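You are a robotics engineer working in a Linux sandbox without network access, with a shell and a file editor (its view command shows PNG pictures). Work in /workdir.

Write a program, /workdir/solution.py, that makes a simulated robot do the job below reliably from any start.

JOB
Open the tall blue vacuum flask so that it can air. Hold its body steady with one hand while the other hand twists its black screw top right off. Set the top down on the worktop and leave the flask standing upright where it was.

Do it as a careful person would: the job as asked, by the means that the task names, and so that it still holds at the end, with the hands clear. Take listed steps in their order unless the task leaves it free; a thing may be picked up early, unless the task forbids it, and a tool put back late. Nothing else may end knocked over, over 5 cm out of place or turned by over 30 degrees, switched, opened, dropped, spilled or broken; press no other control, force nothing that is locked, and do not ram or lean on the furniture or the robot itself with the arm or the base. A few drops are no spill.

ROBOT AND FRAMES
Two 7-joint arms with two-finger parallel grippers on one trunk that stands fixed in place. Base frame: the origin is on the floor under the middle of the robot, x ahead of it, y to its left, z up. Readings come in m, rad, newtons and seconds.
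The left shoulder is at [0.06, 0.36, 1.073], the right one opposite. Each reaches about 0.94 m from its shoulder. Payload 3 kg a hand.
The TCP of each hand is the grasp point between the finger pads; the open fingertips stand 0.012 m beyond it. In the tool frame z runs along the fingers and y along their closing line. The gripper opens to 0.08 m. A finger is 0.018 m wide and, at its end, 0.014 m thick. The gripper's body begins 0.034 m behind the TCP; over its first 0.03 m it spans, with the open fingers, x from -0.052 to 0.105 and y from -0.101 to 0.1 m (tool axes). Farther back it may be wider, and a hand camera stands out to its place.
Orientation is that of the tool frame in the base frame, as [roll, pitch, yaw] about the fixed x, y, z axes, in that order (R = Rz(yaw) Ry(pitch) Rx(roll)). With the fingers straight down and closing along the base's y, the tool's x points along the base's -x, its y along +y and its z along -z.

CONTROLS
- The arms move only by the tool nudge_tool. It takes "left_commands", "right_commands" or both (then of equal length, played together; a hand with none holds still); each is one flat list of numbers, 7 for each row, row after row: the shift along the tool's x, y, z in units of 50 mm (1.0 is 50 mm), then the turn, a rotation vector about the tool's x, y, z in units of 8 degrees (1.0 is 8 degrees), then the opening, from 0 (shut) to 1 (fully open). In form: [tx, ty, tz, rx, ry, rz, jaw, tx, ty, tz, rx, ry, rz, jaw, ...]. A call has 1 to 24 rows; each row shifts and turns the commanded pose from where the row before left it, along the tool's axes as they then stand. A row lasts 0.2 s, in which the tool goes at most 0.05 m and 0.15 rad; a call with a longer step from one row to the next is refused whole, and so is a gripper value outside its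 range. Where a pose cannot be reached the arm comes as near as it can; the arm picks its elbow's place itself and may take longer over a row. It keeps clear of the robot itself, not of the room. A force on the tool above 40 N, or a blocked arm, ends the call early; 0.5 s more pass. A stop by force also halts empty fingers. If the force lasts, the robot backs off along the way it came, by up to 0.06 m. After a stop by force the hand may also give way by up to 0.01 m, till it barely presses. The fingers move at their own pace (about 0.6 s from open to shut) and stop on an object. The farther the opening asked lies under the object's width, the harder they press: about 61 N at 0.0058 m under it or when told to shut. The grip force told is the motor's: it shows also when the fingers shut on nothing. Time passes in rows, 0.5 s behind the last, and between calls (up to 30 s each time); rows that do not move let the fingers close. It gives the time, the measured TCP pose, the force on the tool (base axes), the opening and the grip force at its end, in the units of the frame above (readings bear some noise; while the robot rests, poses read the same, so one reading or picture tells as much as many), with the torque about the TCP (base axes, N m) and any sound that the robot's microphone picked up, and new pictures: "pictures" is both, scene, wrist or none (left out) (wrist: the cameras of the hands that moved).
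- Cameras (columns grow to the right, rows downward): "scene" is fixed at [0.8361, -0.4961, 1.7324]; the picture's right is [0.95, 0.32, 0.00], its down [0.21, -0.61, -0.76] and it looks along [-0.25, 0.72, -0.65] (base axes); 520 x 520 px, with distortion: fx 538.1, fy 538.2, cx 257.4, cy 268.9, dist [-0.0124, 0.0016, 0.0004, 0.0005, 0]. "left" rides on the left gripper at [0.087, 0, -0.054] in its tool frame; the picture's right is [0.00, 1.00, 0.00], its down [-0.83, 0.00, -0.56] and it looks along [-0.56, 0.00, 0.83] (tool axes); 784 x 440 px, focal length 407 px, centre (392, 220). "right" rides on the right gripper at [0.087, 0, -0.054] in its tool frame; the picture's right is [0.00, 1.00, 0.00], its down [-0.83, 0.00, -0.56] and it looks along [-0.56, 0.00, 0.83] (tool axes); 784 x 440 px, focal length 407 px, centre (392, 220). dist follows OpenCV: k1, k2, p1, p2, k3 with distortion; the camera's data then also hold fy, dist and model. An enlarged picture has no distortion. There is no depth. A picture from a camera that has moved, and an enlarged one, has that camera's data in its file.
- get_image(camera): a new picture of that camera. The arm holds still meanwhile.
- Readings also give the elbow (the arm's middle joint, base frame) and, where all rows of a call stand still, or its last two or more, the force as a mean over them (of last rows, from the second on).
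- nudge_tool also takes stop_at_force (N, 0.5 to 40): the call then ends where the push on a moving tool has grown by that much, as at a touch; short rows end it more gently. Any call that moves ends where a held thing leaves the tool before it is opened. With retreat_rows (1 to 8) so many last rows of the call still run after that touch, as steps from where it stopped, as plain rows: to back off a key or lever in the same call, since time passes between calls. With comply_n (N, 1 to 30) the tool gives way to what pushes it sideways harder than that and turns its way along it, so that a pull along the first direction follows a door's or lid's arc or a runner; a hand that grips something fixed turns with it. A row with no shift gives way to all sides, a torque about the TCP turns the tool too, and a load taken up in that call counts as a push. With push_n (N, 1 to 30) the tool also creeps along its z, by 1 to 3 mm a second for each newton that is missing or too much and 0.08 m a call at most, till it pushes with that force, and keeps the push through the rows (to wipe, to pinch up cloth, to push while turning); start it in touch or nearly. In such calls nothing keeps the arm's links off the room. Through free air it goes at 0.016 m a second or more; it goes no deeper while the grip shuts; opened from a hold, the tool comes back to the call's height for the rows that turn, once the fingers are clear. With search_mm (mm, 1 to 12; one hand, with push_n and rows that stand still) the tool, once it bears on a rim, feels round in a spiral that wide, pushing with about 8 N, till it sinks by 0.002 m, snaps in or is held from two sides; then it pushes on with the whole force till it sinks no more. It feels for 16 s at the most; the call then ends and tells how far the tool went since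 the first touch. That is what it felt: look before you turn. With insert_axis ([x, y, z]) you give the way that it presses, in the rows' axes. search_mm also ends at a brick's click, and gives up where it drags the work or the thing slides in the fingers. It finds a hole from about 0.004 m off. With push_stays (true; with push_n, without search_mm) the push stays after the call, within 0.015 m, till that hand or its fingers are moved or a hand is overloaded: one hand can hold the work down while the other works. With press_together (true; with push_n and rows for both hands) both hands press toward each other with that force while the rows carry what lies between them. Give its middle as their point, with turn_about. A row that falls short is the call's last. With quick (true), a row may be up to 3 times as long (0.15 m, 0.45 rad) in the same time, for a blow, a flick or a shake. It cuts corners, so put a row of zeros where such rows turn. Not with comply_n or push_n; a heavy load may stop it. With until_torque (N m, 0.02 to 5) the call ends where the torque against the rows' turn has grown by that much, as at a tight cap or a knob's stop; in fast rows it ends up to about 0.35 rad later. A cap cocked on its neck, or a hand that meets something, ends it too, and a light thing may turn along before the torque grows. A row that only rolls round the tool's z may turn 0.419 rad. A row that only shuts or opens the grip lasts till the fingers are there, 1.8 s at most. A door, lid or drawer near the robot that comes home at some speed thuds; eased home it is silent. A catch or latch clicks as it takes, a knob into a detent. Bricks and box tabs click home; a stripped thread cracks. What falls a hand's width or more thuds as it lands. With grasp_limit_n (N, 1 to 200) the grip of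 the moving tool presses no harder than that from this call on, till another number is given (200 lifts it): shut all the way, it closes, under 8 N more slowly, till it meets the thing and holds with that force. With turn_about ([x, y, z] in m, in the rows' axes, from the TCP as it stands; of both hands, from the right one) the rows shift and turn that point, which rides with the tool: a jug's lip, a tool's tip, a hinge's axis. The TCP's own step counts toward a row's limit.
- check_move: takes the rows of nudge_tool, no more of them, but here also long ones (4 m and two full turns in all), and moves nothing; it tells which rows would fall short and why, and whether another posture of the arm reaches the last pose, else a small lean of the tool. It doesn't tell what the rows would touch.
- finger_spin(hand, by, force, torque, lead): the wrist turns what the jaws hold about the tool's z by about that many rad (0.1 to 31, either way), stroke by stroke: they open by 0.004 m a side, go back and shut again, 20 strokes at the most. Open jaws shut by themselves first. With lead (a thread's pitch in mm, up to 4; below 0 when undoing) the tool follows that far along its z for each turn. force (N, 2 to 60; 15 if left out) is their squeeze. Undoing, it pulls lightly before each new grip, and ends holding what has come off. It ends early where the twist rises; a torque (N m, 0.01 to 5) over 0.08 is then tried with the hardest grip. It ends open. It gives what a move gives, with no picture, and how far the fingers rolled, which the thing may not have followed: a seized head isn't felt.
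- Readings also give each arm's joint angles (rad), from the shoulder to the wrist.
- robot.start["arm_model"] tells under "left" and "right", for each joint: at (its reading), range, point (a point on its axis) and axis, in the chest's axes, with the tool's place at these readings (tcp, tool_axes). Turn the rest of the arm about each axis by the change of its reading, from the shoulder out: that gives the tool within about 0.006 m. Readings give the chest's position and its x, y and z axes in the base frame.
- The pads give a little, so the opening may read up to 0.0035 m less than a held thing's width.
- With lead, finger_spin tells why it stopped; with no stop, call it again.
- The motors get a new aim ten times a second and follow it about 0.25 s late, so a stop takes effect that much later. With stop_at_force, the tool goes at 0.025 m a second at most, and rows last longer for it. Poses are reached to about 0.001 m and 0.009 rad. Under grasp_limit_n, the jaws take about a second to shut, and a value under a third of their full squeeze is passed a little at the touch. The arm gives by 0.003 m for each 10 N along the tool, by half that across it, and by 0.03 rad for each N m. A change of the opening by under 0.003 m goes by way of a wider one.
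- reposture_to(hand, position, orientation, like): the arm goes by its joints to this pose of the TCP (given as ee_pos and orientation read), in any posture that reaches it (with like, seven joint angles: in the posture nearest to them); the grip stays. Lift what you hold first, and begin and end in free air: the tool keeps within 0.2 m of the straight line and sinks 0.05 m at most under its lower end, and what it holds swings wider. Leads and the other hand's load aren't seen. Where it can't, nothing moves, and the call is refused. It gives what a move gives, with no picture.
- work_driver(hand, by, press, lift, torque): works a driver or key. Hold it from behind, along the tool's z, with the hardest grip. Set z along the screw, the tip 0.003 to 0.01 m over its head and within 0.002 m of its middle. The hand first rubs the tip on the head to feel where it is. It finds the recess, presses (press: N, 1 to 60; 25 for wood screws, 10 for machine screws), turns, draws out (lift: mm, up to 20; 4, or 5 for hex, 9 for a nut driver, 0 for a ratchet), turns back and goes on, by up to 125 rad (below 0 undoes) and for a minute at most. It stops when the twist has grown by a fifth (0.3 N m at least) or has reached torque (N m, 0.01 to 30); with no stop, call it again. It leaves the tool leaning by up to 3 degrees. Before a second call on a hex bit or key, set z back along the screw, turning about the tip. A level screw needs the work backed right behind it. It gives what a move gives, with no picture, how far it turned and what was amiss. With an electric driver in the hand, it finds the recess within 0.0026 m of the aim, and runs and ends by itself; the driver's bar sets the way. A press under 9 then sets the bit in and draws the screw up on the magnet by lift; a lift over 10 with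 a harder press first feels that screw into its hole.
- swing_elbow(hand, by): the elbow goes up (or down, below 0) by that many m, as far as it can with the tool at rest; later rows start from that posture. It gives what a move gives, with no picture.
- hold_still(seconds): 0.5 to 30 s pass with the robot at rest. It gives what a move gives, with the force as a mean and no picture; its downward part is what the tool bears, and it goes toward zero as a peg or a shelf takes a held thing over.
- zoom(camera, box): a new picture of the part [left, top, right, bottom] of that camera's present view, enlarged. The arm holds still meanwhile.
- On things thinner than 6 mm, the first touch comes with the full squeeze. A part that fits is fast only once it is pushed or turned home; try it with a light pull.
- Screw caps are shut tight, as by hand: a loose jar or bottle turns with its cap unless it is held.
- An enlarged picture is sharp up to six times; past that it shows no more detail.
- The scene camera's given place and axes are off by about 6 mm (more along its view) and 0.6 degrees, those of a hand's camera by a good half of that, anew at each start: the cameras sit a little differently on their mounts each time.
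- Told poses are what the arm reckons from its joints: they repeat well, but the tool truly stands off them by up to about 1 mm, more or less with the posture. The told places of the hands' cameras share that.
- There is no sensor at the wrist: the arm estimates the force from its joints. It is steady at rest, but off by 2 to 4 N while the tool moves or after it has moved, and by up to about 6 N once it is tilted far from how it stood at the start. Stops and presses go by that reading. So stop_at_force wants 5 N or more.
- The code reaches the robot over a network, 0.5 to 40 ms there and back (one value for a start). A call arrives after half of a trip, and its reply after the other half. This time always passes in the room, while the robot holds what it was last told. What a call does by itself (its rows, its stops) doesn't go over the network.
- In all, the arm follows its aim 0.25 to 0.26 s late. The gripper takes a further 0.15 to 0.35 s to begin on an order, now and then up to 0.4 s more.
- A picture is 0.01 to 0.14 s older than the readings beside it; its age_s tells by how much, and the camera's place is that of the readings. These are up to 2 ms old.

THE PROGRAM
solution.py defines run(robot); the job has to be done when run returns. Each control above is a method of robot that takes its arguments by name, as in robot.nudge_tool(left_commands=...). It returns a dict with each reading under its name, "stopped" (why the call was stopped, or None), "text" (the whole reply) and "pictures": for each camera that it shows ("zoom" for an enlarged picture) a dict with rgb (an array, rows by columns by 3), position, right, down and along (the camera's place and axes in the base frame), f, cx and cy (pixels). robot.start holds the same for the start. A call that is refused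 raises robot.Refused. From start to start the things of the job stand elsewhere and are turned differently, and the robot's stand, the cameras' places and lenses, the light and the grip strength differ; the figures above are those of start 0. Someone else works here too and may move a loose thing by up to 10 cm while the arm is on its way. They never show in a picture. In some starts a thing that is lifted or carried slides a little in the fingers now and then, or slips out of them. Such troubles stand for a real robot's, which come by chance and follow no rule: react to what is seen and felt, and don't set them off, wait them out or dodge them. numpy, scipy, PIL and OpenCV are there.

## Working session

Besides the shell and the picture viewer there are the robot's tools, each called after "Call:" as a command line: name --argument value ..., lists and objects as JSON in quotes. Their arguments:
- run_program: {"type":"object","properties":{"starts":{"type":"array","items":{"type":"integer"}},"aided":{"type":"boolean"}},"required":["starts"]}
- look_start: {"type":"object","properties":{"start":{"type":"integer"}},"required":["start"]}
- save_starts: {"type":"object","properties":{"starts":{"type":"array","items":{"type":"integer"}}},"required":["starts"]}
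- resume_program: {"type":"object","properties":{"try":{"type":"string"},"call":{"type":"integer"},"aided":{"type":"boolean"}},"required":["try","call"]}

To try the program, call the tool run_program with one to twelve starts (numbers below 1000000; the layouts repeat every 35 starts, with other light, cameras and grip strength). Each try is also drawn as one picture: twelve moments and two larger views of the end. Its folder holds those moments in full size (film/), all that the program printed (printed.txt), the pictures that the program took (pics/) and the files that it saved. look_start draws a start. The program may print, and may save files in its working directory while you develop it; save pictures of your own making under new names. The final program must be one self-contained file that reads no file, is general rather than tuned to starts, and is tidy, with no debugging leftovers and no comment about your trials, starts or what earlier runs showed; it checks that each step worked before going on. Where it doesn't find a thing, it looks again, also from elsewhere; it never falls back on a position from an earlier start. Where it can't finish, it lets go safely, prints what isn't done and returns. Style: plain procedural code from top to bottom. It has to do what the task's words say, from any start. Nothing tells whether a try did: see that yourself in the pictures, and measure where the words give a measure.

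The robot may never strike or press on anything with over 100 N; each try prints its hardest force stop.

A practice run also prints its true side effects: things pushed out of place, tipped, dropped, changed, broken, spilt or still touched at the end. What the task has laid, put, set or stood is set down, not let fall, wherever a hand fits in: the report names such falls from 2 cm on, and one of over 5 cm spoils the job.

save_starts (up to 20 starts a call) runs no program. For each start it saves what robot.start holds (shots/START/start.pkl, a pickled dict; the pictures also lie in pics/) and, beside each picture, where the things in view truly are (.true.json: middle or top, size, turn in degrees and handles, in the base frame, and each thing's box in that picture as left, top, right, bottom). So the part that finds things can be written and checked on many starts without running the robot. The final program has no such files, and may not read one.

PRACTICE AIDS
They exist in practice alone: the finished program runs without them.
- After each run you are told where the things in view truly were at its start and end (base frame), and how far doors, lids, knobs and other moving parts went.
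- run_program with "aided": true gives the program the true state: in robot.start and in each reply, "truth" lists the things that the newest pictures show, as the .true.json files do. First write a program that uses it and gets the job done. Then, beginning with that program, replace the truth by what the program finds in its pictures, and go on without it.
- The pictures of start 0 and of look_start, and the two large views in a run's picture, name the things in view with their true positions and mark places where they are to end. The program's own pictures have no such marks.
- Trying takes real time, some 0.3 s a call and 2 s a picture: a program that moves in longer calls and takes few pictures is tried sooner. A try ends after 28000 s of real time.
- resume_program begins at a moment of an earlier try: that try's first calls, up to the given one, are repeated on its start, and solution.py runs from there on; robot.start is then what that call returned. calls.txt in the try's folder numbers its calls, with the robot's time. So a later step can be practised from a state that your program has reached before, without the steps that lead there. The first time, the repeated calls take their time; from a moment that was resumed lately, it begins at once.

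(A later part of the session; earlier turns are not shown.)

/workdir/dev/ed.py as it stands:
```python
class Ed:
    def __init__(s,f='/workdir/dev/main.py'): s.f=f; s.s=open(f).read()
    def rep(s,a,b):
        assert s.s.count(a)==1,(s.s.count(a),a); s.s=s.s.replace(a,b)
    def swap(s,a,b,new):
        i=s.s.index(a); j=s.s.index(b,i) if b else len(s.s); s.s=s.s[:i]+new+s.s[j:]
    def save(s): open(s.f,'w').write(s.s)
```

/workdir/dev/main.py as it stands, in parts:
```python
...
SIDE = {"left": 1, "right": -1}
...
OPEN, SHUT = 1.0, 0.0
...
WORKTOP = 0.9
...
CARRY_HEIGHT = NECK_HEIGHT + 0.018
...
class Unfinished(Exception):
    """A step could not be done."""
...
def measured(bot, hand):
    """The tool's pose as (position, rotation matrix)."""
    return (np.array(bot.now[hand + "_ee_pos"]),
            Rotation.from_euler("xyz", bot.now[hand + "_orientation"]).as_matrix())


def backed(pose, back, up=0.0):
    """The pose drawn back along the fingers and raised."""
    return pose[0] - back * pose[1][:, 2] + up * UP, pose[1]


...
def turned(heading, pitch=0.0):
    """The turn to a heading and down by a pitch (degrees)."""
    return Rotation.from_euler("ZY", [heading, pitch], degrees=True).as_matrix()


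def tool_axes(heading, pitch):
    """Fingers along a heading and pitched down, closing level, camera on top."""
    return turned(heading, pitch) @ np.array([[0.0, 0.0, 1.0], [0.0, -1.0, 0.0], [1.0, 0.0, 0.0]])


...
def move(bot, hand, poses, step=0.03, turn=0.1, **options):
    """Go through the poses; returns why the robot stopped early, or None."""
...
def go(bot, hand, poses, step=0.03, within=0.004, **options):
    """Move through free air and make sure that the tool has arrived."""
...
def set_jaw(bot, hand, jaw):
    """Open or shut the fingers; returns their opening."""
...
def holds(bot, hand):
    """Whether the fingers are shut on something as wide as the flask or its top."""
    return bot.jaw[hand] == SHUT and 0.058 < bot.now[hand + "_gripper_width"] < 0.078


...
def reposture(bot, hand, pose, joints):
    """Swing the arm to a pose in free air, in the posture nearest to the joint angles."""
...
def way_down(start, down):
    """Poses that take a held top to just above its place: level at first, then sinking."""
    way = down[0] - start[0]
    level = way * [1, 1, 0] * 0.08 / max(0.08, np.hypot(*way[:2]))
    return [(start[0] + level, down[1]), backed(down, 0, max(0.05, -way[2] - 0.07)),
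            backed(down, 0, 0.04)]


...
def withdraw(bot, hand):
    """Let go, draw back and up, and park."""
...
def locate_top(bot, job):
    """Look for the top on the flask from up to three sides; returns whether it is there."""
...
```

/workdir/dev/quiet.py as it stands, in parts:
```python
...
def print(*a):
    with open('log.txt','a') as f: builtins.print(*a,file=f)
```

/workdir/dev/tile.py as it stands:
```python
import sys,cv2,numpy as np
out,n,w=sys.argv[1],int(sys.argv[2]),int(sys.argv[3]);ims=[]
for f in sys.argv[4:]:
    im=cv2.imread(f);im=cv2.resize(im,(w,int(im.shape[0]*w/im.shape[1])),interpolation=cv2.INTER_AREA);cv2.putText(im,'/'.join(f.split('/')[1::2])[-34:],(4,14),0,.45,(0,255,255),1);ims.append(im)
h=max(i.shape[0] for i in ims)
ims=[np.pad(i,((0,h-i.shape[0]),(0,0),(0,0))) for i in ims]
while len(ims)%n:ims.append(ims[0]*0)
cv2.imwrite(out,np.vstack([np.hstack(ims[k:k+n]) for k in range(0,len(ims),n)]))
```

View /workdir/runs/022_start105/film.png

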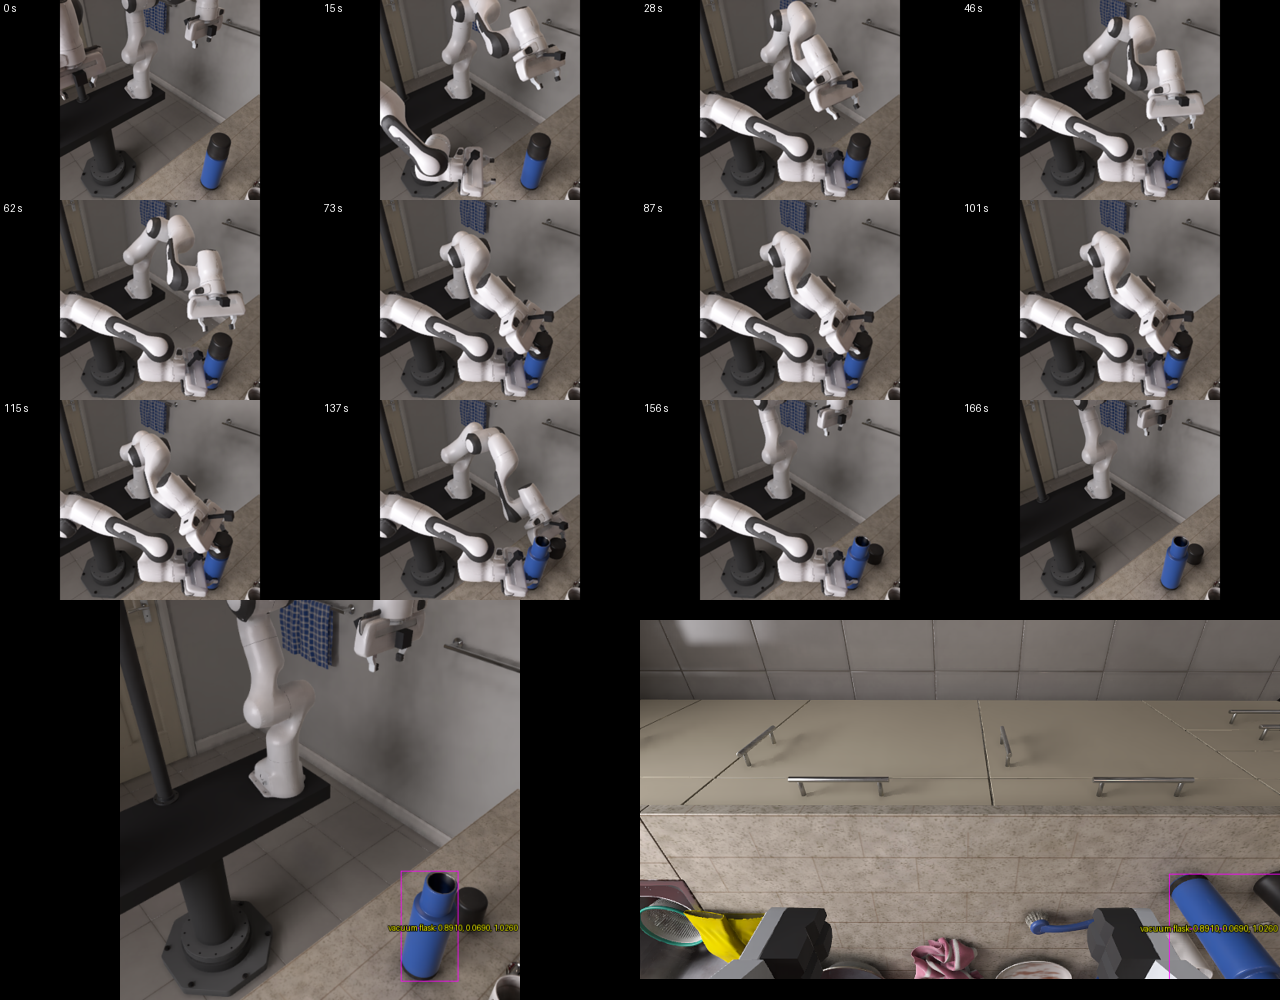

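```bash
cd /workdir/dev && cat > e25.py <<'EOF'
from ed import Ed
e = Ed()
e.rep('''    reposture(bot, hand, *bot.parked[hand])
''', '''    try:
        reposture(bot, hand, *bot.parked[hand])
    except (Unfinished, bot.robot.Refused) as why:
        print(f"The {hand} hand stays above the worktop:", why)
''')
e.rep('''        job.opened = not locate_top(bot, job)
        if job.opened:
            break
''', '''        if not locate_top(bot, job):
            job.opened = job.loose
            raise Unfinished("the top is not to be seen on the flask")
''')
e.rep('''        go(bot, hand, [backed(bot.aim[hand], 0, WORKTOP + 0.36 - bot.aim[hand][0][2])])
    return False
''', '''        move(bot, hand, [at_height(bot.aim[hand], WORKTOP + 0.36)])
    return False
''')
e.rep('''def placed(frame, pose):''', '''def at_height(pose, height):
    return np.r_[pose[0][:2], height], pose[1]


def placed(frame, pose):''')
e.rep("[backed(here, 0, WORKTOP - here[0][2])]", "[at_height(here, WORKTOP)]")
e.rep("[backed(bot.aim[hand], 0, start[0][2] - bot.aim[hand][0][2]), start]", "[at_height(bot.aim[hand], start[0][2]), start]")
e.rep("backed(away, 0, max(0.0, WORKTOP + 0.4 - away[0][2]))", "at_height(away, max(away[0][2], WORKTOP + 0.4))")
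e.rep('''    return first + part * (second - first), sense * sides[side, ::-1] * [1, -1] / lengths[side, None]
''', '''    normals = sense * sides[side, ::-1] * [1, -1] / lengths[side, None]
    return first + part * (second - first), normals
''')
e.rep('''"""A new picture, whole or enlarged round a place; a hand camera's is corrected for its mount."""''',
      '''"""A new picture, whole or enlarged round a place, corrected for a hand camera's mount."""''')
e.rep('''"""For each point of the worktop's grid, how much it looks like a black thing of the top's size."""''',
      '''"""How much each point of the worktop's grid looks like a black thing of the top's size."""''')
e.rep('''"""How much the shade of the top's side changes along the supposed axis; on the true one, little."""''',
      '''"""How much the top's side changes in shade along a supposed axis; little if it is true."""''')
e.rep('''"""Bare places for the top on the hand's side: first those near the flask, away from the edge."""''',
      '''"""Bare places for the top on the hand's side: first those near the flask, off the edge."""''')
e.rep('''"""Pull lightly on the top and, if it follows, raise it; returns whether it is off its thread."""''',
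      '''"""Pull lightly on the top and, if it follows, raise it; returns whether it has come off."""''')
e.rep('''        pose = place + aside - max(0, distance - 0.8) * turned(bearing)[:, 0], tool_axes(bearing, 45)
''', '''        nearer = max(0, distance - 0.8) * turned(bearing)[:, 0]
        pose = place + aside - nearer, tool_axes(bearing, 45)
''')
e.rep('''camera, whose mount is first measured against the finger pads in its picture.
''', '''camera, whose mount is first measured against the finger pads in its picture.
A top that slips from the fingers is looked for, on the neck and on the worktop, and taken anew.
''')
e.save()
EOF
python3 e25.py; awk 'length>100{print FILENAME":"FNR": "length}' main.py; sed -n '/^# -* steps of the job/,$p' main.py
```

```text
# ---------------------------------------------------------------- steps of the job

def spread_arms(bot):
    """Park each hand in front of its own shoulder, where it has room to turn over."""
    for hand in SIDE:
        here, axes = bot.aim[hand]
        go(bot, hand, [(np.array([0.45, 0.4 * SIDE[hand], max(here[2], WORKTOP + 0.42)]), axes)])
        bot.parked[hand] = bot.aim[hand], bot.now[hand + "_joint angles"]


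def let_go(bot, hand):
    """Lower what hangs in the hand until it rests, and open the fingers."""
    here = bot.aim[hand]
    if holds(bot, hand) and here[1][2, 2] < -0.2:
        move(bot, hand, [at_height(here, WORKTOP)], 0.003, stop_at_force=6)
    set_jaw(bot, hand, OPEN)


def withdraw(bot, hand):
    """Let go, draw back and up, and park."""
    if np.allclose(bot.aim[hand][0], bot.parked[hand][0][0]):
        return
    let_go(bot, hand)
    here = bot.aim[hand]
    if here[0][2] < WORKTOP + 0.37:
        move(bot, hand, [backed(here, 0.035)], 0.01)
        away = backed(here, 0.06 + 0.12 * np.hypot(*here[1][:2, 2]) ** 2)
        away = at_height(away, max(away[0][2], WORKTOP + 0.4))
        move(bot, hand, [backed(here, 0.05, 0.06), away], 0.02)
    try:
        reposture(bot, hand, *bot.parked[hand])
    except (Unfinished, bot.robot.Refused) as why:
        print(f"The {hand} hand stays above the worktop:", why)


def take_up_places(bot, job):
    """Give each hand its part and bring both near the flask, looking at it."""
    twister = min(SIDE, key=lambda hand: from_shoulder(bot, hand, job.foot)[0])
    if twister != job.twister:
        for hand in (job.twister, job.holder):
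            withdraw(bot, hand)
    job.twister, job.holder = twister, OTHER[twister]
    body = body_grip(bot, job.holder, job.foot)
    stand_ready(bot, job.holder, body, backed(body, 0.22, 0.11), HOLD_POSTURE)
    stand_over_worktop(bot, twister, job.foot)


def stand_over_worktop(bot, hand, foot):
    """Bring the hand above its side of the flask, in a posture fit for twisting."""
    plan = plan_strokes(bot, hand, foot)
    top = top_grip(foot + TOP_SEAT * UP, plan.middle, plan.pitch)
    stand_ready(bot, hand, top, survey_pose(hand, foot, plan.middle, 0), TWIST_POSTURE)


def close_in_on_body(bot, hand, foot):
    """Step up to the flask, looking at each step, and grip it; returns its place or None."""
    for back, step in ((0.16, 0.03), (0.12, 0.02), (0.085, 0.02), (0.055, 0.015), (0.014, 0.01)):
        grip = body_grip(bot, hand, foot)
        lined_up = [backed(grip, 0.05)] if back < 0.05 else []
        go(bot, hand, lined_up + [backed(grip, back)], step, 0.0012 if back < 0.06 else 0.004)
        found = fit_body(look(bot, hand), foot)
        if found is None or np.linalg.norm(found - foot) > 0.002 + 0.16 * back:
            break
        foot = found
    else:
        go(bot, hand, [body_grip(bot, hand, foot)], 0.005, 0.0012)
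        set_jaw(bot, hand, SHUT)
        if holds(bot, hand):
            return foot
        set_jaw(bot, hand, OPEN)
    go(bot, hand, [backed(grip, 0.16), backed(grip, 0.22, 0.1)], 0.02)
    return None


def hold_flask(bot, job):
    """Find the flask and grip its body; begin again if it has been moved meanwhile."""
    job.foot = find_flask(bot, ["left", "right", "scene"])
    spread_arms(bot)
    for _ in range(4):
        take_up_places(bot, job)
        picture = look(bot, job.holder, calibrate=True)
        foot = search_flask(picture)
        if foot is not None and np.linalg.norm(foot - job.foot) < 0.04:
            foot = close_in_on_body(bot, job.holder, foot)
            if foot is not None:
                job.foot, job.rim = foot, foot + TOP_SEAT * UP
                job.plan = plan_strokes(bot, job.twister, foot)
                return
        job.foot = find_flask(bot, [job.holder, "scene", job.twister])
    raise Unfinished("the flask's body could not be gripped")


def choose_spots(bot, hand, foot):
    """Bare places for the top on the hand's side: first those near the flask, off the edge."""
    plan = plan_strokes(bot, hand, foot)
    start = top_grip(foot + CARRY_HEIGHT * UP, plan.middle, plan.pitch)
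    holder = hand_balls(body_grip(bot, OTHER[hand], foot)) + [0, 0, 0, 0.02]
    obstacles = np.vstack([flask_balls(foot), holder])
    pictures, spots = [], []
    while len(pictures) < 4 and not spots:
        go(bot, hand, [survey_pose(hand, foot, plan.middle, len(pictures))])
        pictures.append(look(bot, hand, calibrate=True))
        if len(pictures) < 2:
            continue
        grid, room = worktop_room(pictures[-2:])
        ahead, beside = grid[..., 0] - foot[0], SIDE[hand] * (grid[..., 1] - foot[1])
        bare = (room > 0.06) & (beside > 0.14) & (beside < 0.33) & (np.abs(ahead) < 0.15)
        merit = 0.6 * np.minimum(room, 0.12) - np.hypot(ahead - 0.02, beside)
        while bare.any() and len(spots) < 7:
            spot = grid[bare][merit[bare].argmax()]
            fit = can_set_down(bot, hand, bot.now[hand + "_joint angles"], start,
                               top_grip(spot, plan.middle, plan.pitch), obstacles)
            spots += [spot] if fit else []
            bare &= np.linalg.norm(grid - spot, axis=-1) > (0.07 if fit else 0.015)
    return spots


def see_top_on_neck(bot, job):
    """Measure the top's place anew; returns whether it sits on the flask's neck."""
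    rim = fit_top(look(bot, job.twister), [job.rim])
    if rim is None or np.linalg.norm(rim - job.foot - (TOP_SEAT + 0.011) * UP) > 0.025:
        return False
    job.rim = rim
    return True


def locate_top(bot, job):
    """Look for the top on the flask from up to three sides; returns whether it is there."""
    plan = job.plan
    for heading, back in ((plan.middle, 0.1), (plan.middle + 15, 0.14), (plan.middle - 15, 0.08)):
        go(bot, job.twister, [backed(top_grip(job.rim, heading, plan.pitch), back, 0.02)])
        if see_top_on_neck(bot, job):
            return True
    return False


def trim_strokes(bot, job):
    """Shorten the stroke at either end until the arm can follow it."""
    plan = job.plan
    for end in ("first", "last"):
        for heading in np.linspace(getattr(plan, end), plan.middle, 7):
            setattr(plan, end, heading)
            beyond = heading + 0.1 * (heading - plan.middle)
            if reaches(bot, job.twister, swing(job.rim, plan.middle, beyond, plan.pitch, 0.012)):
                break
    if plan.last - plan.first < 15:
        raise Unfinished("the top is too far away to be turned")


def grip_top(bot, job, heading):
    """Swing the open hand to the start of a stroke, line it up on the top and shut it."""
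    hand, plan = job.twister, job.plan
    for back in (0.048, 0.06, 0.08, 0.048):
        guess = job.rim
        go(bot, hand, swing(guess, heading, plan.first, plan.pitch, back=back), 0.015, 0.0012)
        heading = plan.first
        if see_top_on_neck(bot, job) and np.linalg.norm(job.rim - guess) < 0.005:
            break
    else:
        raise Unfinished("the top was lost from sight")
    grip = top_grip(job.rim, plan.first, plan.pitch)
    go(bot, hand, [backed(grip, 0.043), grip], 0.01, 0.002)
    set_jaw(bot, hand, SHUT)
    if not holds(bot, hand):
        raise Unfinished("the fingers missed the top")


def has_slid(bot, job):
    """Whether the fingers have closed in on the tapering top since the pull began."""
    return abs(bot.now[job.twister + "_gripper_width"] - job.width) > 0.0012


def pull_top(bot, job, heading):
    """Pull lightly on the top and, if it follows, raise it; returns whether it has come off."""
    hand, plan = job.twister, job.plan
    seated, job.width = bot.aim[hand], bot.now[hand + "_gripper_width"]
    height, force = measured(bot, hand)[0][2], bot.now[hand + "_ft_force"][2]
    move(bot, hand, [backed(seated, 0, 0.005)] * 3, 0.002)
    if not holds(bot, job.holder):
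        raise Unfinished("the flask's body left the holding hand")
    if measured(bot, hand)[0][2] > height + 0.003 and bot.now[hand + "_ft_force"][2] > force - 6:
        rim = job.rim + 0.015 * UP
        lift = swing(rim, heading, plan.middle, plan.pitch, WORKTOP + CARRY_HEIGHT - rim[2])
        if not move(bot, hand, lift, 0.008, stop_at_force=10) or has_slid(bot, job):
            return True
    move(bot, hand, [seated], 0.005, stop_at_force=20)
    return False


def unscrew_top(bot, job):
    """Turn the top anticlockwise until it lifts off; one that has been off needs hardly a turn."""
    hand, plan = job.twister, job.plan
    heading, whole = plan.middle, plan.last - plan.first
    for stroke in ([0, 12, 12] if job.loose else []) + [whole] * int(4 * 360 / whole):
        grip_top(bot, job, heading)
        heading = plan.first + stroke
        poses = swing(job.rim, plan.first, heading, plan.pitch, stroke * RISE_PER_DEGREE)
        stop = move(bot, hand, poses + poses[-1:])
        if stop:
            raise Unfinished(stop)
        job.rim = job.rim + stroke * RISE_PER_DEGREE * UP
        if pull_top(bot, job, heading):
            job.loose = True
            return
        set_jaw(bot, hand, OPEN)
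    raise Unfinished("the top does not come off")


def hangs_clear(bot, job):
    """Whether the raised top still sits well in the fingers, its rim above the neck."""
    if has_slid(bot, job):
        return False
    guesses = [np.r_[job.rim[:2], WORKTOP + CARRY_HEIGHT - sag] for sag in np.arange(5) * 0.008]
    rim = fit_top(look(bot, job.twister), guesses)
    return rim is None or rim[2] > WORKTOP + NECK_HEIGHT + 0.005


def set_down(bot, hand, grip, puts):
    """Lower the top at the first of the places where it finds footing, let go and look at it.

    Returns whether it rests there; it does not if it has left the fingers on the way.
    """
    start = bot.aim[hand]
    for put in puts:
        down = placed(put, grip)
        way = way_down(start, down)
        touched = (not move(bot, hand, way)
                   and move(bot, hand, [backed(down, 0, -0.012)], 0.0025, stop_at_force=6))
        if not holds(bot, hand):
            return False
        if touched and measured(bot, hand)[0][2] < down[0][2] + 0.025:
            set_jaw(bot, hand, OPEN)
            move(bot, hand, [backed(bot.aim[hand], 0.04), backed(bot.aim[hand], 0.11, 0.02)], 0.012)
            return fit_loose_top([look(bot, hand)], put[0], [put[1]]) is not None
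        move(bot, hand, [at_height(bot.aim[hand], start[0][2]), start])
    raise Unfinished("the top found no footing on the worktop")


def open_flask(bot, job):
    """Hold the body, twist the top off and stand it on the worktop; returns whether it stands."""
    hold_flask(bot, job)
    hand, plan = job.twister, job.plan
    job.spots = {hand: choose_spots(bot, hand, job.foot)}
    if not job.spots[hand]:
        raise Unfinished("there is no bare place for the top")
    grip = top_grip(-TOP_HEIGHT / 2 * UP, plan.middle, plan.pitch)
    puts = [(spot + TOP_HEIGHT / 2 * UP, np.eye(3)) for spot in job.spots[hand]]
    for _ in range(4):
        if not locate_top(bot, job):
            job.opened = job.loose
            raise Unfinished("the top is not to be seen on the flask")
        trim_strokes(bot, job)
        unscrew_top(bot, job)
        job.opened = hangs_clear(bot, job) and set_down(bot, hand, grip, puts)
        if job.opened:
            return True
        print("The top has slipped; looking for it to take it anew.")
        let_go(bot, hand)
        move(bot, hand, [at_height(bot.aim[hand], WORKTOP + 0.36)])
    return False


def inspect_find(bot, place):
    """Look down on a place from two sides; returns how the top rests there, or None."""
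    hand = min(SIDE, key=lambda hand: from_shoulder(bot, hand, place)[0])
    pictures = []
    for aside in ([-0.1, 0.0, 0.37], [-0.16, 0.2 * SIDE[hand], 0.35]):
        distance, bearing = from_shoulder(bot, hand, place + aside)
        nearer = max(0, distance - 0.8) * turned(bearing)[:, 0]
        pose = place + aside - nearer, tool_axes(bearing, 45)
        stand_ready(bot, hand, pose, pose, TWIST_POSTURE)
        pictures.append(look(bot, hand, zoom_on=place + TOP_RADIUS * UP))
    withdraw(bot, hand)
    lying = [turned(heading, 90) for heading in range(0, 360, 6)]
    return fit_loose_top(pictures, place, [turned(0), turned(0, 180)] + lying)


def find_fallen_top(bot):
    """Search the worktop from several places; returns the top's middle and turn."""
    grid = worktop_grid(0.005).reshape(-1, 3)
    in_reach = np.minimum(*(from_shoulder(bot, hand, grid)[0] for hand in SIDE)) < 1.0
    for ahead, outward in ((0.1, -0.05), (0.16, -0.27), (0.16, 0.15), (0.0, -0.15)):
        scores = np.zeros(len(grid))
        for hand in SIDE:
            parked = bot.aim[hand]
            move(bot, hand, [(parked[0] + [ahead, outward * SIDE[hand], 0.0], parked[1])])
            scores = np.maximum(scores, in_reach * search_top(look(bot, hand)))
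            go(bot, hand, [parked])
        top = scores.max() > 0.62 and inspect_find(bot, grid[scores.argmax()])
        if top:
            return top
    raise Unfinished("the top is nowhere to be seen on the worktop")


def retrieve_top(bot, job):
    """Pick the fallen top up and put it on a bare spot; returns whether it stands there."""
    top = find_fallen_top(bot)
    for hand in (job.twister, job.holder):
        if hand not in job.spots:
            stand_over_worktop(bot, hand, job.foot)
            job.spots[hand] = choose_spots(bot, hand, job.foot)
        plan = plan_pick(bot, hand, top, job.spots[hand], job.foot)
        if plan:
            break
    else:
        raise Unfinished("the top lies where no hand can take it")
    reposture(bot, hand, plan.above, plan.joints)
    near = backed(placed(top, plan.grip), 0.09)
    go(bot, hand, [(near[0] + 0.25 * (plan.above[0] - near[0]), near[1])])
    for back, spin in ((0.09, 5), (0.055, 2)):
        go(bot, hand, [backed(placed(top, plan.grip), back)], 0.005, stop_at_force=10)
        spins = range(-3 * spin, 4 * spin, spin) if is_lying(top[1]) else [0]
        top = fit_loose_top([look(bot, hand)], top[0], [turned(angle) @ top[1] for angle in spins])
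        if top is None:
            raise Unfinished("the top was lost from sight")
    pick = placed(top, plan.grip)
    go(bot, hand, [backed(pick, 0.05), pick], 0.005, stop_at_force=8)
    set_jaw(bot, hand, SHUT)
    if not holds(bot, hand):
        raise Unfinished("the fingers missed the top")
    move(bot, hand, [backed(pick, 0, 0.05)], 0.015)
    return set_down(bot, hand, plan.grip, [plan.put]) and not is_lying(plan.put[1])


def run(robot):
    bot = SimpleNamespace(robot=robot, now=dict(robot.start), jaw=dict.fromkeys(SIDE, OPEN))
    bot.aim = {hand: measured(bot, hand) for hand in SIDE}
    bot.parked = {hand: (bot.aim[hand], bot.now[hand + "_joint angles"]) for hand in SIDE}
    bot.mount = {hand: measure_mount(robot.start["pictures"][hand]) for hand in SIDE}
    job = SimpleNamespace(twister="left", holder="right", loose=False, opened=False)
    standing, setbacks = False, []
    try:
        for _ in range(8):
            try:
                standing = retrieve_top(bot, job) if job.opened else open_flask(bot, job)
            except (Unfinished, robot.Refused) as why:
                print("Setback:", why)
                setbacks.append(str(why))
            for hand in (job.twister, job.holder):
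                withdraw(bot, hand)
            if standing or len(setbacks) > len(set(setbacks)) + 1:
                break
        if not standing:
            raise Unfinished("the top is not set down" if job.opened else "the flask is not open")
        if np.linalg.norm(find_flask(bot, ["left", "right", "scene"]) - job.foot) > 0.03:
            raise Unfinished("the flask does not stand where it was")
        print("Done: the flask stands open where it was, and its top stands on the worktop.")
    except (Unfinished, robot.Refused) as why:
        print("Not done:", why)
```

```bash
cd /workdir/dev && cat > e26.py <<'EOF'
from ed import Ed
e = Ed()
e.swap("def let_go(", "def withdraw(", '''def lower_to_touch(bot, hand, lowest):
    """Sink until the held thing bears and a second push confirms it; returns whether it does."""
    while holds(bot, hand):
        here = bot.aim[hand]
        if not move(bot, hand, [at_height(here, lowest)], 0.0025, stop_at_force=6):
            break
        if bot.aim[hand][0][2] > here[0][2] - 0.004:
            return True
    return False


def let_go(bot, hand):
    """Lower what hangs in the hand until it rests, and open the fingers."""
    if bot.aim[hand][1][2, 2] < -0.2:
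        lower_to_touch(bot, hand, WORKTOP)
    set_jaw(bot, hand, OPEN)


''')
e.rep('''        way = way_down(start, down)
        touched = (not move(bot, hand, way)
                   and move(bot, hand, [backed(down, 0, -0.012)], 0.0025, stop_at_force=6))
''', '''        touched = (not move(bot, hand, way_down(start, down))
                   and lower_to_touch(bot, hand, down[0][2] - 0.012))
''')
e.rep('''    job = SimpleNamespace(twister="left", holder="right", loose=False, opened=False)
''', '''    # loose: the top has come off its thread; opened: it has also left the neck.
    job = SimpleNamespace(twister="left", holder="right", loose=False, opened=False)
''')
e.save()
EOF
python3 e26.py; cp main.py ../solution.py
```

```text
(no output)
```

Call:
run_program --starts '[537,573,609,645,681,717,753,789,825,861,897,933]'

```text
start 537: the program ran to its end; ended at 162 s after 101 calls; force stops 0; side effects: none; picture: runs/023_start537/film.png
truly, at the start (base frame, m): vacuum flask middle [0.695, -0.124, 1.026], turned 41.0 degrees; flask cup middle [0.695, -0.124, 1.132], turned 41.0 degrees
truly, at the end (base frame, m): vacuum flask middle [0.695, -0.124, 1.026], turned 41.0 degrees
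truly, parts that move: pan cupboard drawer slides from 0 (shut) to 595 (open) mm: 0 at the start, 0 to 0 on the way, 0 at the end
Done: the flask stands open where it was, and its top stands on the worktop.

start 573: the program ran to its end; ended at 161 s after 103 calls; force stops 0; side effects: none; picture: runs/023_start573/film.png
truly, at the start (base frame, m): vacuum flask middle [0.787, -0.227, 1.026], turned -159.0 degrees
truly, at the end (base frame, m): vacuum flask middle [0.787, -0.227, 1.026], turned -160.0 degrees
truly, parts that move: pan cupboard drawer slides from 0 (shut) to 595 (open) mm: 0 at the start, 0 to 0 on the way, 0 at the end
Done: the flask stands open where it was, and its top stands on the worktop.

start 609: the program ran to its end; ended at 161 s after 100 calls; force stops 0; side effects: none; picture: runs/023_start609/film.png
truly, at the start (base frame, m): vacuum flask middle [0.851, 0.106, 1.026], turned 134.0 degrees
truly, at the end (base frame, m): vacuum flask middle [0.851, 0.106, 1.026], turned 132.0 degrees
truly, parts that move: pan cupboard drawer slides from 0 (shut) to 595 (open) mm: 0 at the start, 0 to 0 on the way, 0 at the end; dial turns from 0 (shut) to 355 (open) degrees: 0 at the start, 0 to 0 on the way, 0 at the end; kitchen scale tare button slides from 0 (shut) to 2 (open) mm: -0 at the start, -0 to -0 on the way, -0 at the end; top drawer unit drawer slides from 0 (shut) to 595 (open) mm: 0 at the start, 0 to 0 on the way, 0 at the end; second drawer unit drawer slides from 0 (shut) to 595 (open) mm: 0 at the start, 0 to 0 on the way, 0 at the end
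Done: the flask stands open where it was, and its top stands on the worktop.

start 645: the program ran to its end; ended at 162 s after 99 calls; force stops 0; side effects: none; picture: runs/023_start645/film.png
truly, at the start (base frame, m): vacuum flask middle [0.729, -0.038, 1.026], turned 86.0 degrees; flask cup middle [0.729, -0.038, 1.132], turned 86.0 degrees
truly, at the end (base frame, m): vacuum flask middle [0.729, -0.038, 1.026], turned 90.0 degrees
truly, parts that move: pan cupboard drawer slides from 0 (shut) to 595 (open) mm: 0 at the start, 0 to 0 on the way, 0 at the end
Done: the flask stands open where it was, and its top stands on the worktop.

start 681: the program ran to its end; ended at 157 s after 99 calls; force stops 0; side effects: none; picture: runs/023_start681/film.png
truly, at the start (base frame, m): vacuum flask middle [0.794, -0.208, 1.026], turned 57.0 degrees; flask cup middle [0.794, -0.208, 1.132], turned 57.0 degrees
truly, at the end (base frame, m): vacuum flask middle [0.794, -0.208, 1.026], turned 59.0 degrees
truly, parts that move: pan cupboard drawer slides from 0 (shut) to 595 (open) mm: 0 at the start, 0 to 0 on the way, 0 at the end
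Done: the flask stands open where it was, and its top stands on the worktop.

start 717: the program ran to its end; ended at 161 s after 100 calls; force stops 0; side effects: none; picture: runs/023_start717/film.png
truly, at the start (base frame, m): vacuum flask middle [0.783, -0.027, 1.026], turned 110.0 degrees; flask cup middle [0.783, -0.027, 1.132], turned 109.0 degrees
truly, at the end (base frame, m): vacuum flask middle [0.783, -0.026, 1.026], turned 110.0 degrees
truly, parts that move: pan cupboard drawer slides from 0 (shut) to 595 (open) mm: 0 at the start, 0 to 0 on the way, 0 at the end; dial turns from 0 (shut) to 355 (open) degrees: 0 at the start, 0 to 0 on the way, 0 at the end
Done: the flask stands open where it was, and its top stands on the worktop.

start 753: the program ran to its end; ended at 223 s after 139 calls; force stops 0; side effects: none; picture: runs/023_start753/film.png
truly, at the start (base frame, m): vacuum flask middle [0.785, 0.178, 1.026], turned 14.0 degrees; flask cup middle [0.785, 0.178, 1.132], turned 14.0 degrees
truly, at the end (base frame, m): vacuum flask middle [0.786, 0.178, 1.026], turned 13.0 degrees
truly, parts that move: pan cupboard drawer slides from 0 (shut) to 595 (open) mm: 0 at the start, 0 to 0 on the way, 0 at the end; kitchen scale tare button slides from 0 (shut) to 2 (open) mm: -0 at the start, -0 to -0 on the way, -0 at the end; top drawer unit drawer slides from 0 (shut) to 595 (open) mm: 0 at the start, 0 to 0 on the way, 0 at the end; second drawer unit drawer slides from 0 (shut) to 595 (open) mm: 0 at the start, 0 to 0 on the way, 0 at the end; dial turns from 0 (shut) to 355 (open) degrees: 0 at the start, 0 to 0 on the way, 0 at the end
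The top has slipped; looking for it to take it anew.
Setback: the top is not to be seen on the flask
Done: the flask stands open where it was, and its top stands on the worktop.

start 789: the program ran to its end; ended at 169 s after 105 calls; force stops 0; side effects: none; picture: runs/023_start789/film.png
truly, at the start (base frame, m): vacuum flask middle [0.671, 0.169, 1.026], turned -97.0 degrees; flask cup middle [0.671, 0.169, 1.132], turned -97.0 degrees
truly, at the end (base frame, m): vacuum flask middle [0.671, 0.169, 1.026], turned -97.0 degrees
truly, parts that move: pan cupboard drawer slides from 0 (shut) to 595 (open) mm: 0 at the start, 0 to 0 on the way, 0 at the end; dial turns from 0 (shut) to 355 (open) degrees: 0 at the start, 0 to 0 on the way, 0 at the end
Done: the flask stands open where it was, and its top stands on the worktop.

start 825: the program ran to its end; ended at 162 s after 100 calls; force stops 0; side effects: none; picture: runs/023_start825/film.png
truly, at the start (base frame, m): vacuum flask middle [0.786, -0.073, 1.026], turned -161.0 degrees; flask cup middle [0.786, -0.073, 1.132], turned -161.0 degrees
truly, at the end (base frame, m): vacuum flask middle [0.786, -0.074, 1.026], turned -161.0 degrees
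truly, parts that move: pan cupboard drawer slides from 0 (shut) to 595 (open) mm: 0 at the start, 0 to 0 on the way, 0 at the end
Done: the flask stands open where it was, and its top stands on the worktop.

start 861: the program ran to its end; ended at 204 s after 135 calls; force stops 0; side effects: none; picture: runs/023_start861/film.png
truly, at the start (base frame, m): vacuum flask middle [0.783, 0.088, 1.026], turned -15.0 degrees; flask cup middle [0.783, 0.088, 1.132], turned -15.0 degrees
truly, at the end (base frame, m): vacuum flask middle [0.785, 0.089, 1.026], turned -17.0 degrees
truly, parts that move: pan cupboard drawer slides from 0 (shut) to 595 (open) mm: 0 at the start, 0 to 0 on the way, 0 at the end; dial turns from 0 (shut) to 355 (open) degrees: 0 at the start, 0 to 0 on the way, 0 at the end; top drawer unit drawer slides from 0 (shut) to 595 (open) mm: 0 at the start, 0 to 0 on the way, 0 at the end; kitchen scale tare button slides from 0 (shut) to 2 (open) mm: -0 at the start, -0 to -0 on the way, -0 at the end
The top has slipped; looking for it to take it anew.
The top has slipped; looking for it to take it anew.
Done: the flask stands open where it was, and its top stands on the worktop.

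start 897: the program ran to its end; ended at 160 s after 100 calls; force stops 0; side effects: none; picture: runs/023_start897/film.png
truly, at the start (base frame, m): vacuum flask middle [0.836, -0.045, 1.026], turned 127.0 degrees; flask cup middle [0.836, -0.045, 1.132], turned 127.0 degrees
truly, at the end (base frame, m): vacuum flask middle [0.836, -0.045, 1.026], turned 126.0 degrees
truly, parts that move: pan cupboard drawer slides from 0 (shut) to 595 (open) mm: 0 at the start, 0 to 0 on the way, 0 at the end
Done: the flask stands open where it was, and its top stands on the worktop.

start 933: the program ran to its end; ended at 425 s after 265 calls; force stops 0; side effects: none; picture: runs/023_start933/film.png
truly, at the start (base frame, m): vacuum flask middle [0.788, -0.118, 1.026], turned 60.0 degrees; flask cup middle [0.788, -0.118, 1.132], turned 60.0 degrees
truly, at the end (base frame, m): vacuum flask middle [0.789, -0.122, 1.026], turned 69.0 degrees
truly, parts that move: pan cupboard drawer slides from 0 (shut) to 595 (open) mm: 0 at the start, 0 to 0 on the way, 0 at the end; kitchen scale tare button slides from 0 (shut) to 2 (open) mm: -0 at the start, -0 to -0 on the way, -0 at the end
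The top has slipped; looking for it to take it anew.
Setback: the top is not to be seen on the flask
Setback: the top is nowhere to be seen on the worktop
Setback: the top is nowhere to be seen on the worktop
Setback: the top is nowhere to be seen on the worktop
Not done: the top is not set down
```

```bash
cd /workdir && ls runs/023_start933/pics | grep png | sed -n 18,50p | tr '\n' ' '; python3 dev/tile.py dev/a.png 4 480 $(ls runs/023_start933/pics/*.png | sed -n 20,35p)
```

```text
074_right.png 084_right.png 094_right.png 101_right.png 107_right.png 109_right.png 112_right.png 124_left.png 127_right.png 131_left.png 132_zoom.png 134_left.png 135_zoom.png 142_left.png 146_right.png 150_left.png 151_zoom.png 154_left.png 155_zoom.png 162_left.png 165_right.png 168_left.png 172_right.png 175_left.png 176_zoom.png 178_left.png 179_zoom.png 186_left.png 190_right.png 193_left.png 194_zoom.png 196_left.png 197_zoom.png 
```

View /workdir/dev/a.png

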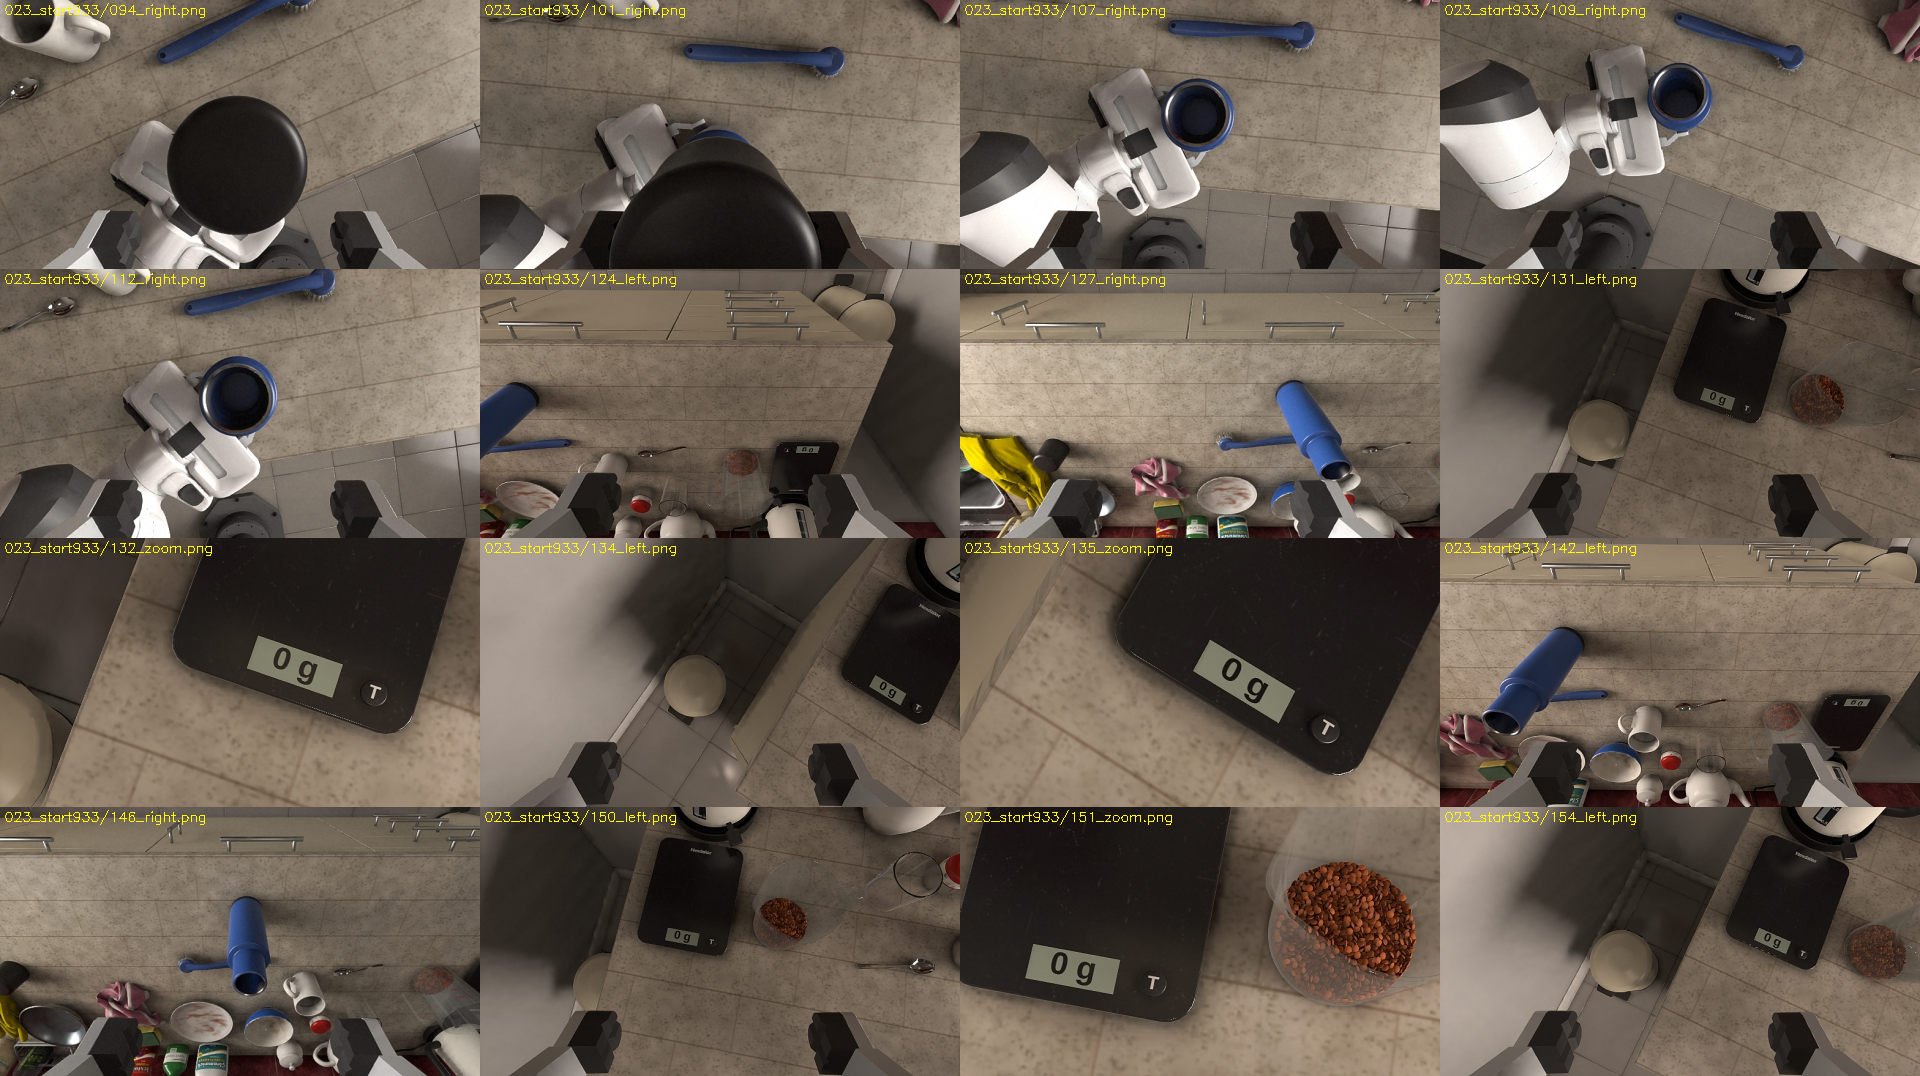

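View /workdir/runs/023_start933/film.png

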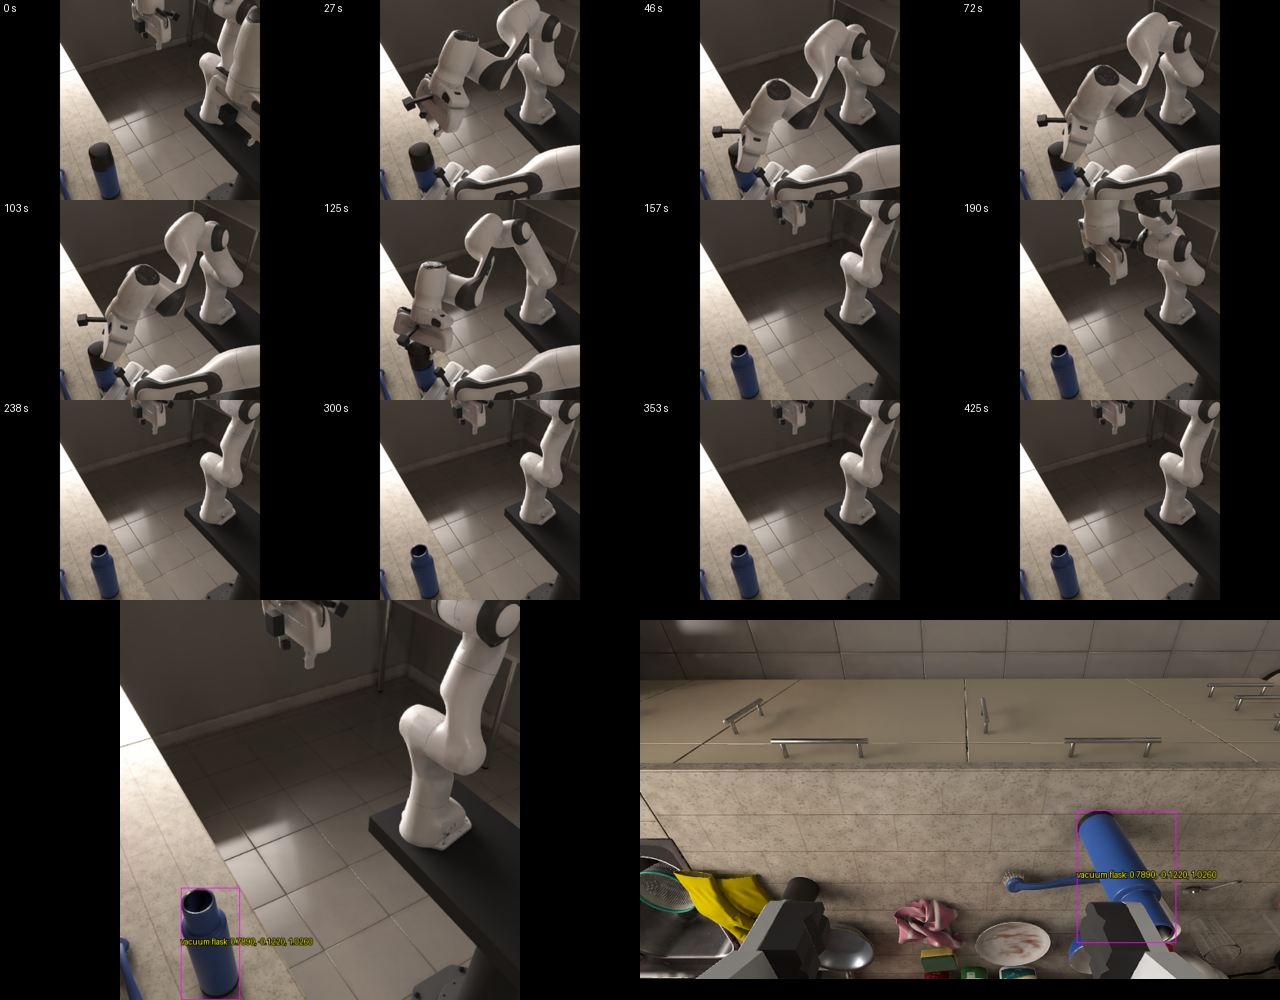

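```bash
cd /workdir && sed -n 78,90p runs/023_start933/calls.txt; cat > dev/x1.py <<'EOF'

def run(robot):
    import time
    bot = SimpleNamespace(robot=robot, now=dict(robot.start), jaw=dict.fromkeys(SIDE, SHUT))
    bot.aim = {hand: measured(bot, hand) for hand in SIDE}
    hand = max(SIDE, key=lambda h: bot.aim[h][0][2])
    def tell(tag):
        t = [t for t in bot.now.get('truth') or [] if 'flask' in t['name']]
        print(tag, bot.now['clock'], bot.now[hand + '_ee_pos'], bot.now[hand + '_gripper_width'], bot.now[hand + '_finger_force'], [(x['centre'], x['yaw'], x['tilt']) for x in t], bot.now['stopped'])
    tell('start')
    start = bot.aim[hand]
    down = start[0] + [0.04, 0.17 * SIDE[hand], -CARRY_HEIGHT], start[1]
    move(bot, hand, way_down(start, down), pictures='both'); tell('carry')
    for _ in range(4):
        time.sleep(0.15)
        bot.now.update(robot.get_image(camera=hand)); tell('')
EOF
cat dev/main.py dev/x1.py > solution.py
```

```text
78 120.0 s nudge_tool
79 121.6 s nudge_tool
80 124.9 s nudge_tool
81 126.5 s nudge_tool
82 129.8 s nudge_tool
83 129.8 s get_image
84 131.8 s nudge_tool
85 133.1 s nudge_tool
86 134.2 s nudge_tool
87 135.8 s nudge_tool
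88 135.8 s get_image
89 137.0 s nudge_tool
90 137.0 s get_image
```

Call:
resume_program --try "023_start933" --call 83 --aided true

```text
start 933: the program ran to its end; ended at 133 s after 5 calls; force stops 0; side effects: flask is still touched; picture: runs/024_start933/film.png
truly, at the start (base frame, m): vacuum flask middle [0.788, -0.118, 1.026], turned 60.0 degrees; flask cup middle [0.788, -0.118, 1.132], turned 60.0 degrees
truly, at the end (base frame, m): vacuum flask middle [0.789, -0.122, 1.026], turned 69.0 degrees; dish brush middle [0.94, -0.18, 0.92], turned -90.0 degrees; flask cup middle [0.813, -0.357, 0.933], turned -80.0 degrees; pan cupboard drawer middle [0.95, -0.084, 0.777], slid to 0.0 (shut 0.0, open 0.595); mug middle [1.01, 0.03, 0.947], turned -120.0 degrees; teaspoon middle [0.97, 0.19, 0.907], turned -80.0 degrees; cereal bowl middle [1.165, -0.05, 0.934], turned -90.0 degrees; side plate middle [1.185, -0.26, 0.91], turned -90.0 degrees; dial middle [1.16, 0.11, 0.948], turned to 0.0 degrees (shut 0.0, open 355.0); kitchen timer middle [1.16, 0.11, 0.917], turned -90.0 degrees; dish cloth middle [1.111, -0.481, 0.914], its own corners [[1.072, -0.45, 0.901], [1.028, -0.525, 0.902], [1.194, -0.553, 0.901], [1.203, -0.382, 0.904]], 29% lying open
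truly, parts that move: pan cupboard drawer slides from 0 (shut) to 595 (open) mm: 0 at the start, 0 to 0 on the way, 0 at the end; dial turns from 0 (shut) to 355 (open) degrees: 0 at the start, 0 to 0 on the way, 0 at the end
start 129.8 [0.7885, -0.1217, 1.2184] 0.0723 51.8 [([0.79, -0.122, 1.027], 69.0, 0), ([0.789, -0.122, 1.204], 77.0, 1)] None
carry 131.8 [0.82, -0.2606, 1.1728] 0.0 40.1 [([0.79, -0.122, 1.027], 69.0, 0), ([0.813, -0.357, 0.933], -80.0, 180)] stopped in row 7 (right hand): the held thing left the tool; the commanded pose is now the measured one
 131.8 [0.82, -0.2606, 1.1728] 0.0 40.1 [([0.789, -0.121, 1.027], 70.0, 0), ([0.813, -0.357, 0.933], -80.0, 180)] None
 131.8 [0.82, -0.2606, 1.1728] 0.0 40.1 [([0.789, -0.122, 1.027], 69.0, 0), ([0.813, -0.357, 0.933], -80.0, 180)] None
 131.8 [0.82, -0.2606, 1.1728] 0.0 40.1 [([0.789, -0.122, 1.027], 69.0, 0), ([0.813, -0.357, 0.933], -80.0, 180)] None
 131.8 [0.82, -0.2606, 1.1728] 0.0 40.1 [([0.789, -0.122, 1.026], 69.0, 0), ([0.813, -0.357, 0.933], -80.0, 180)] None
```

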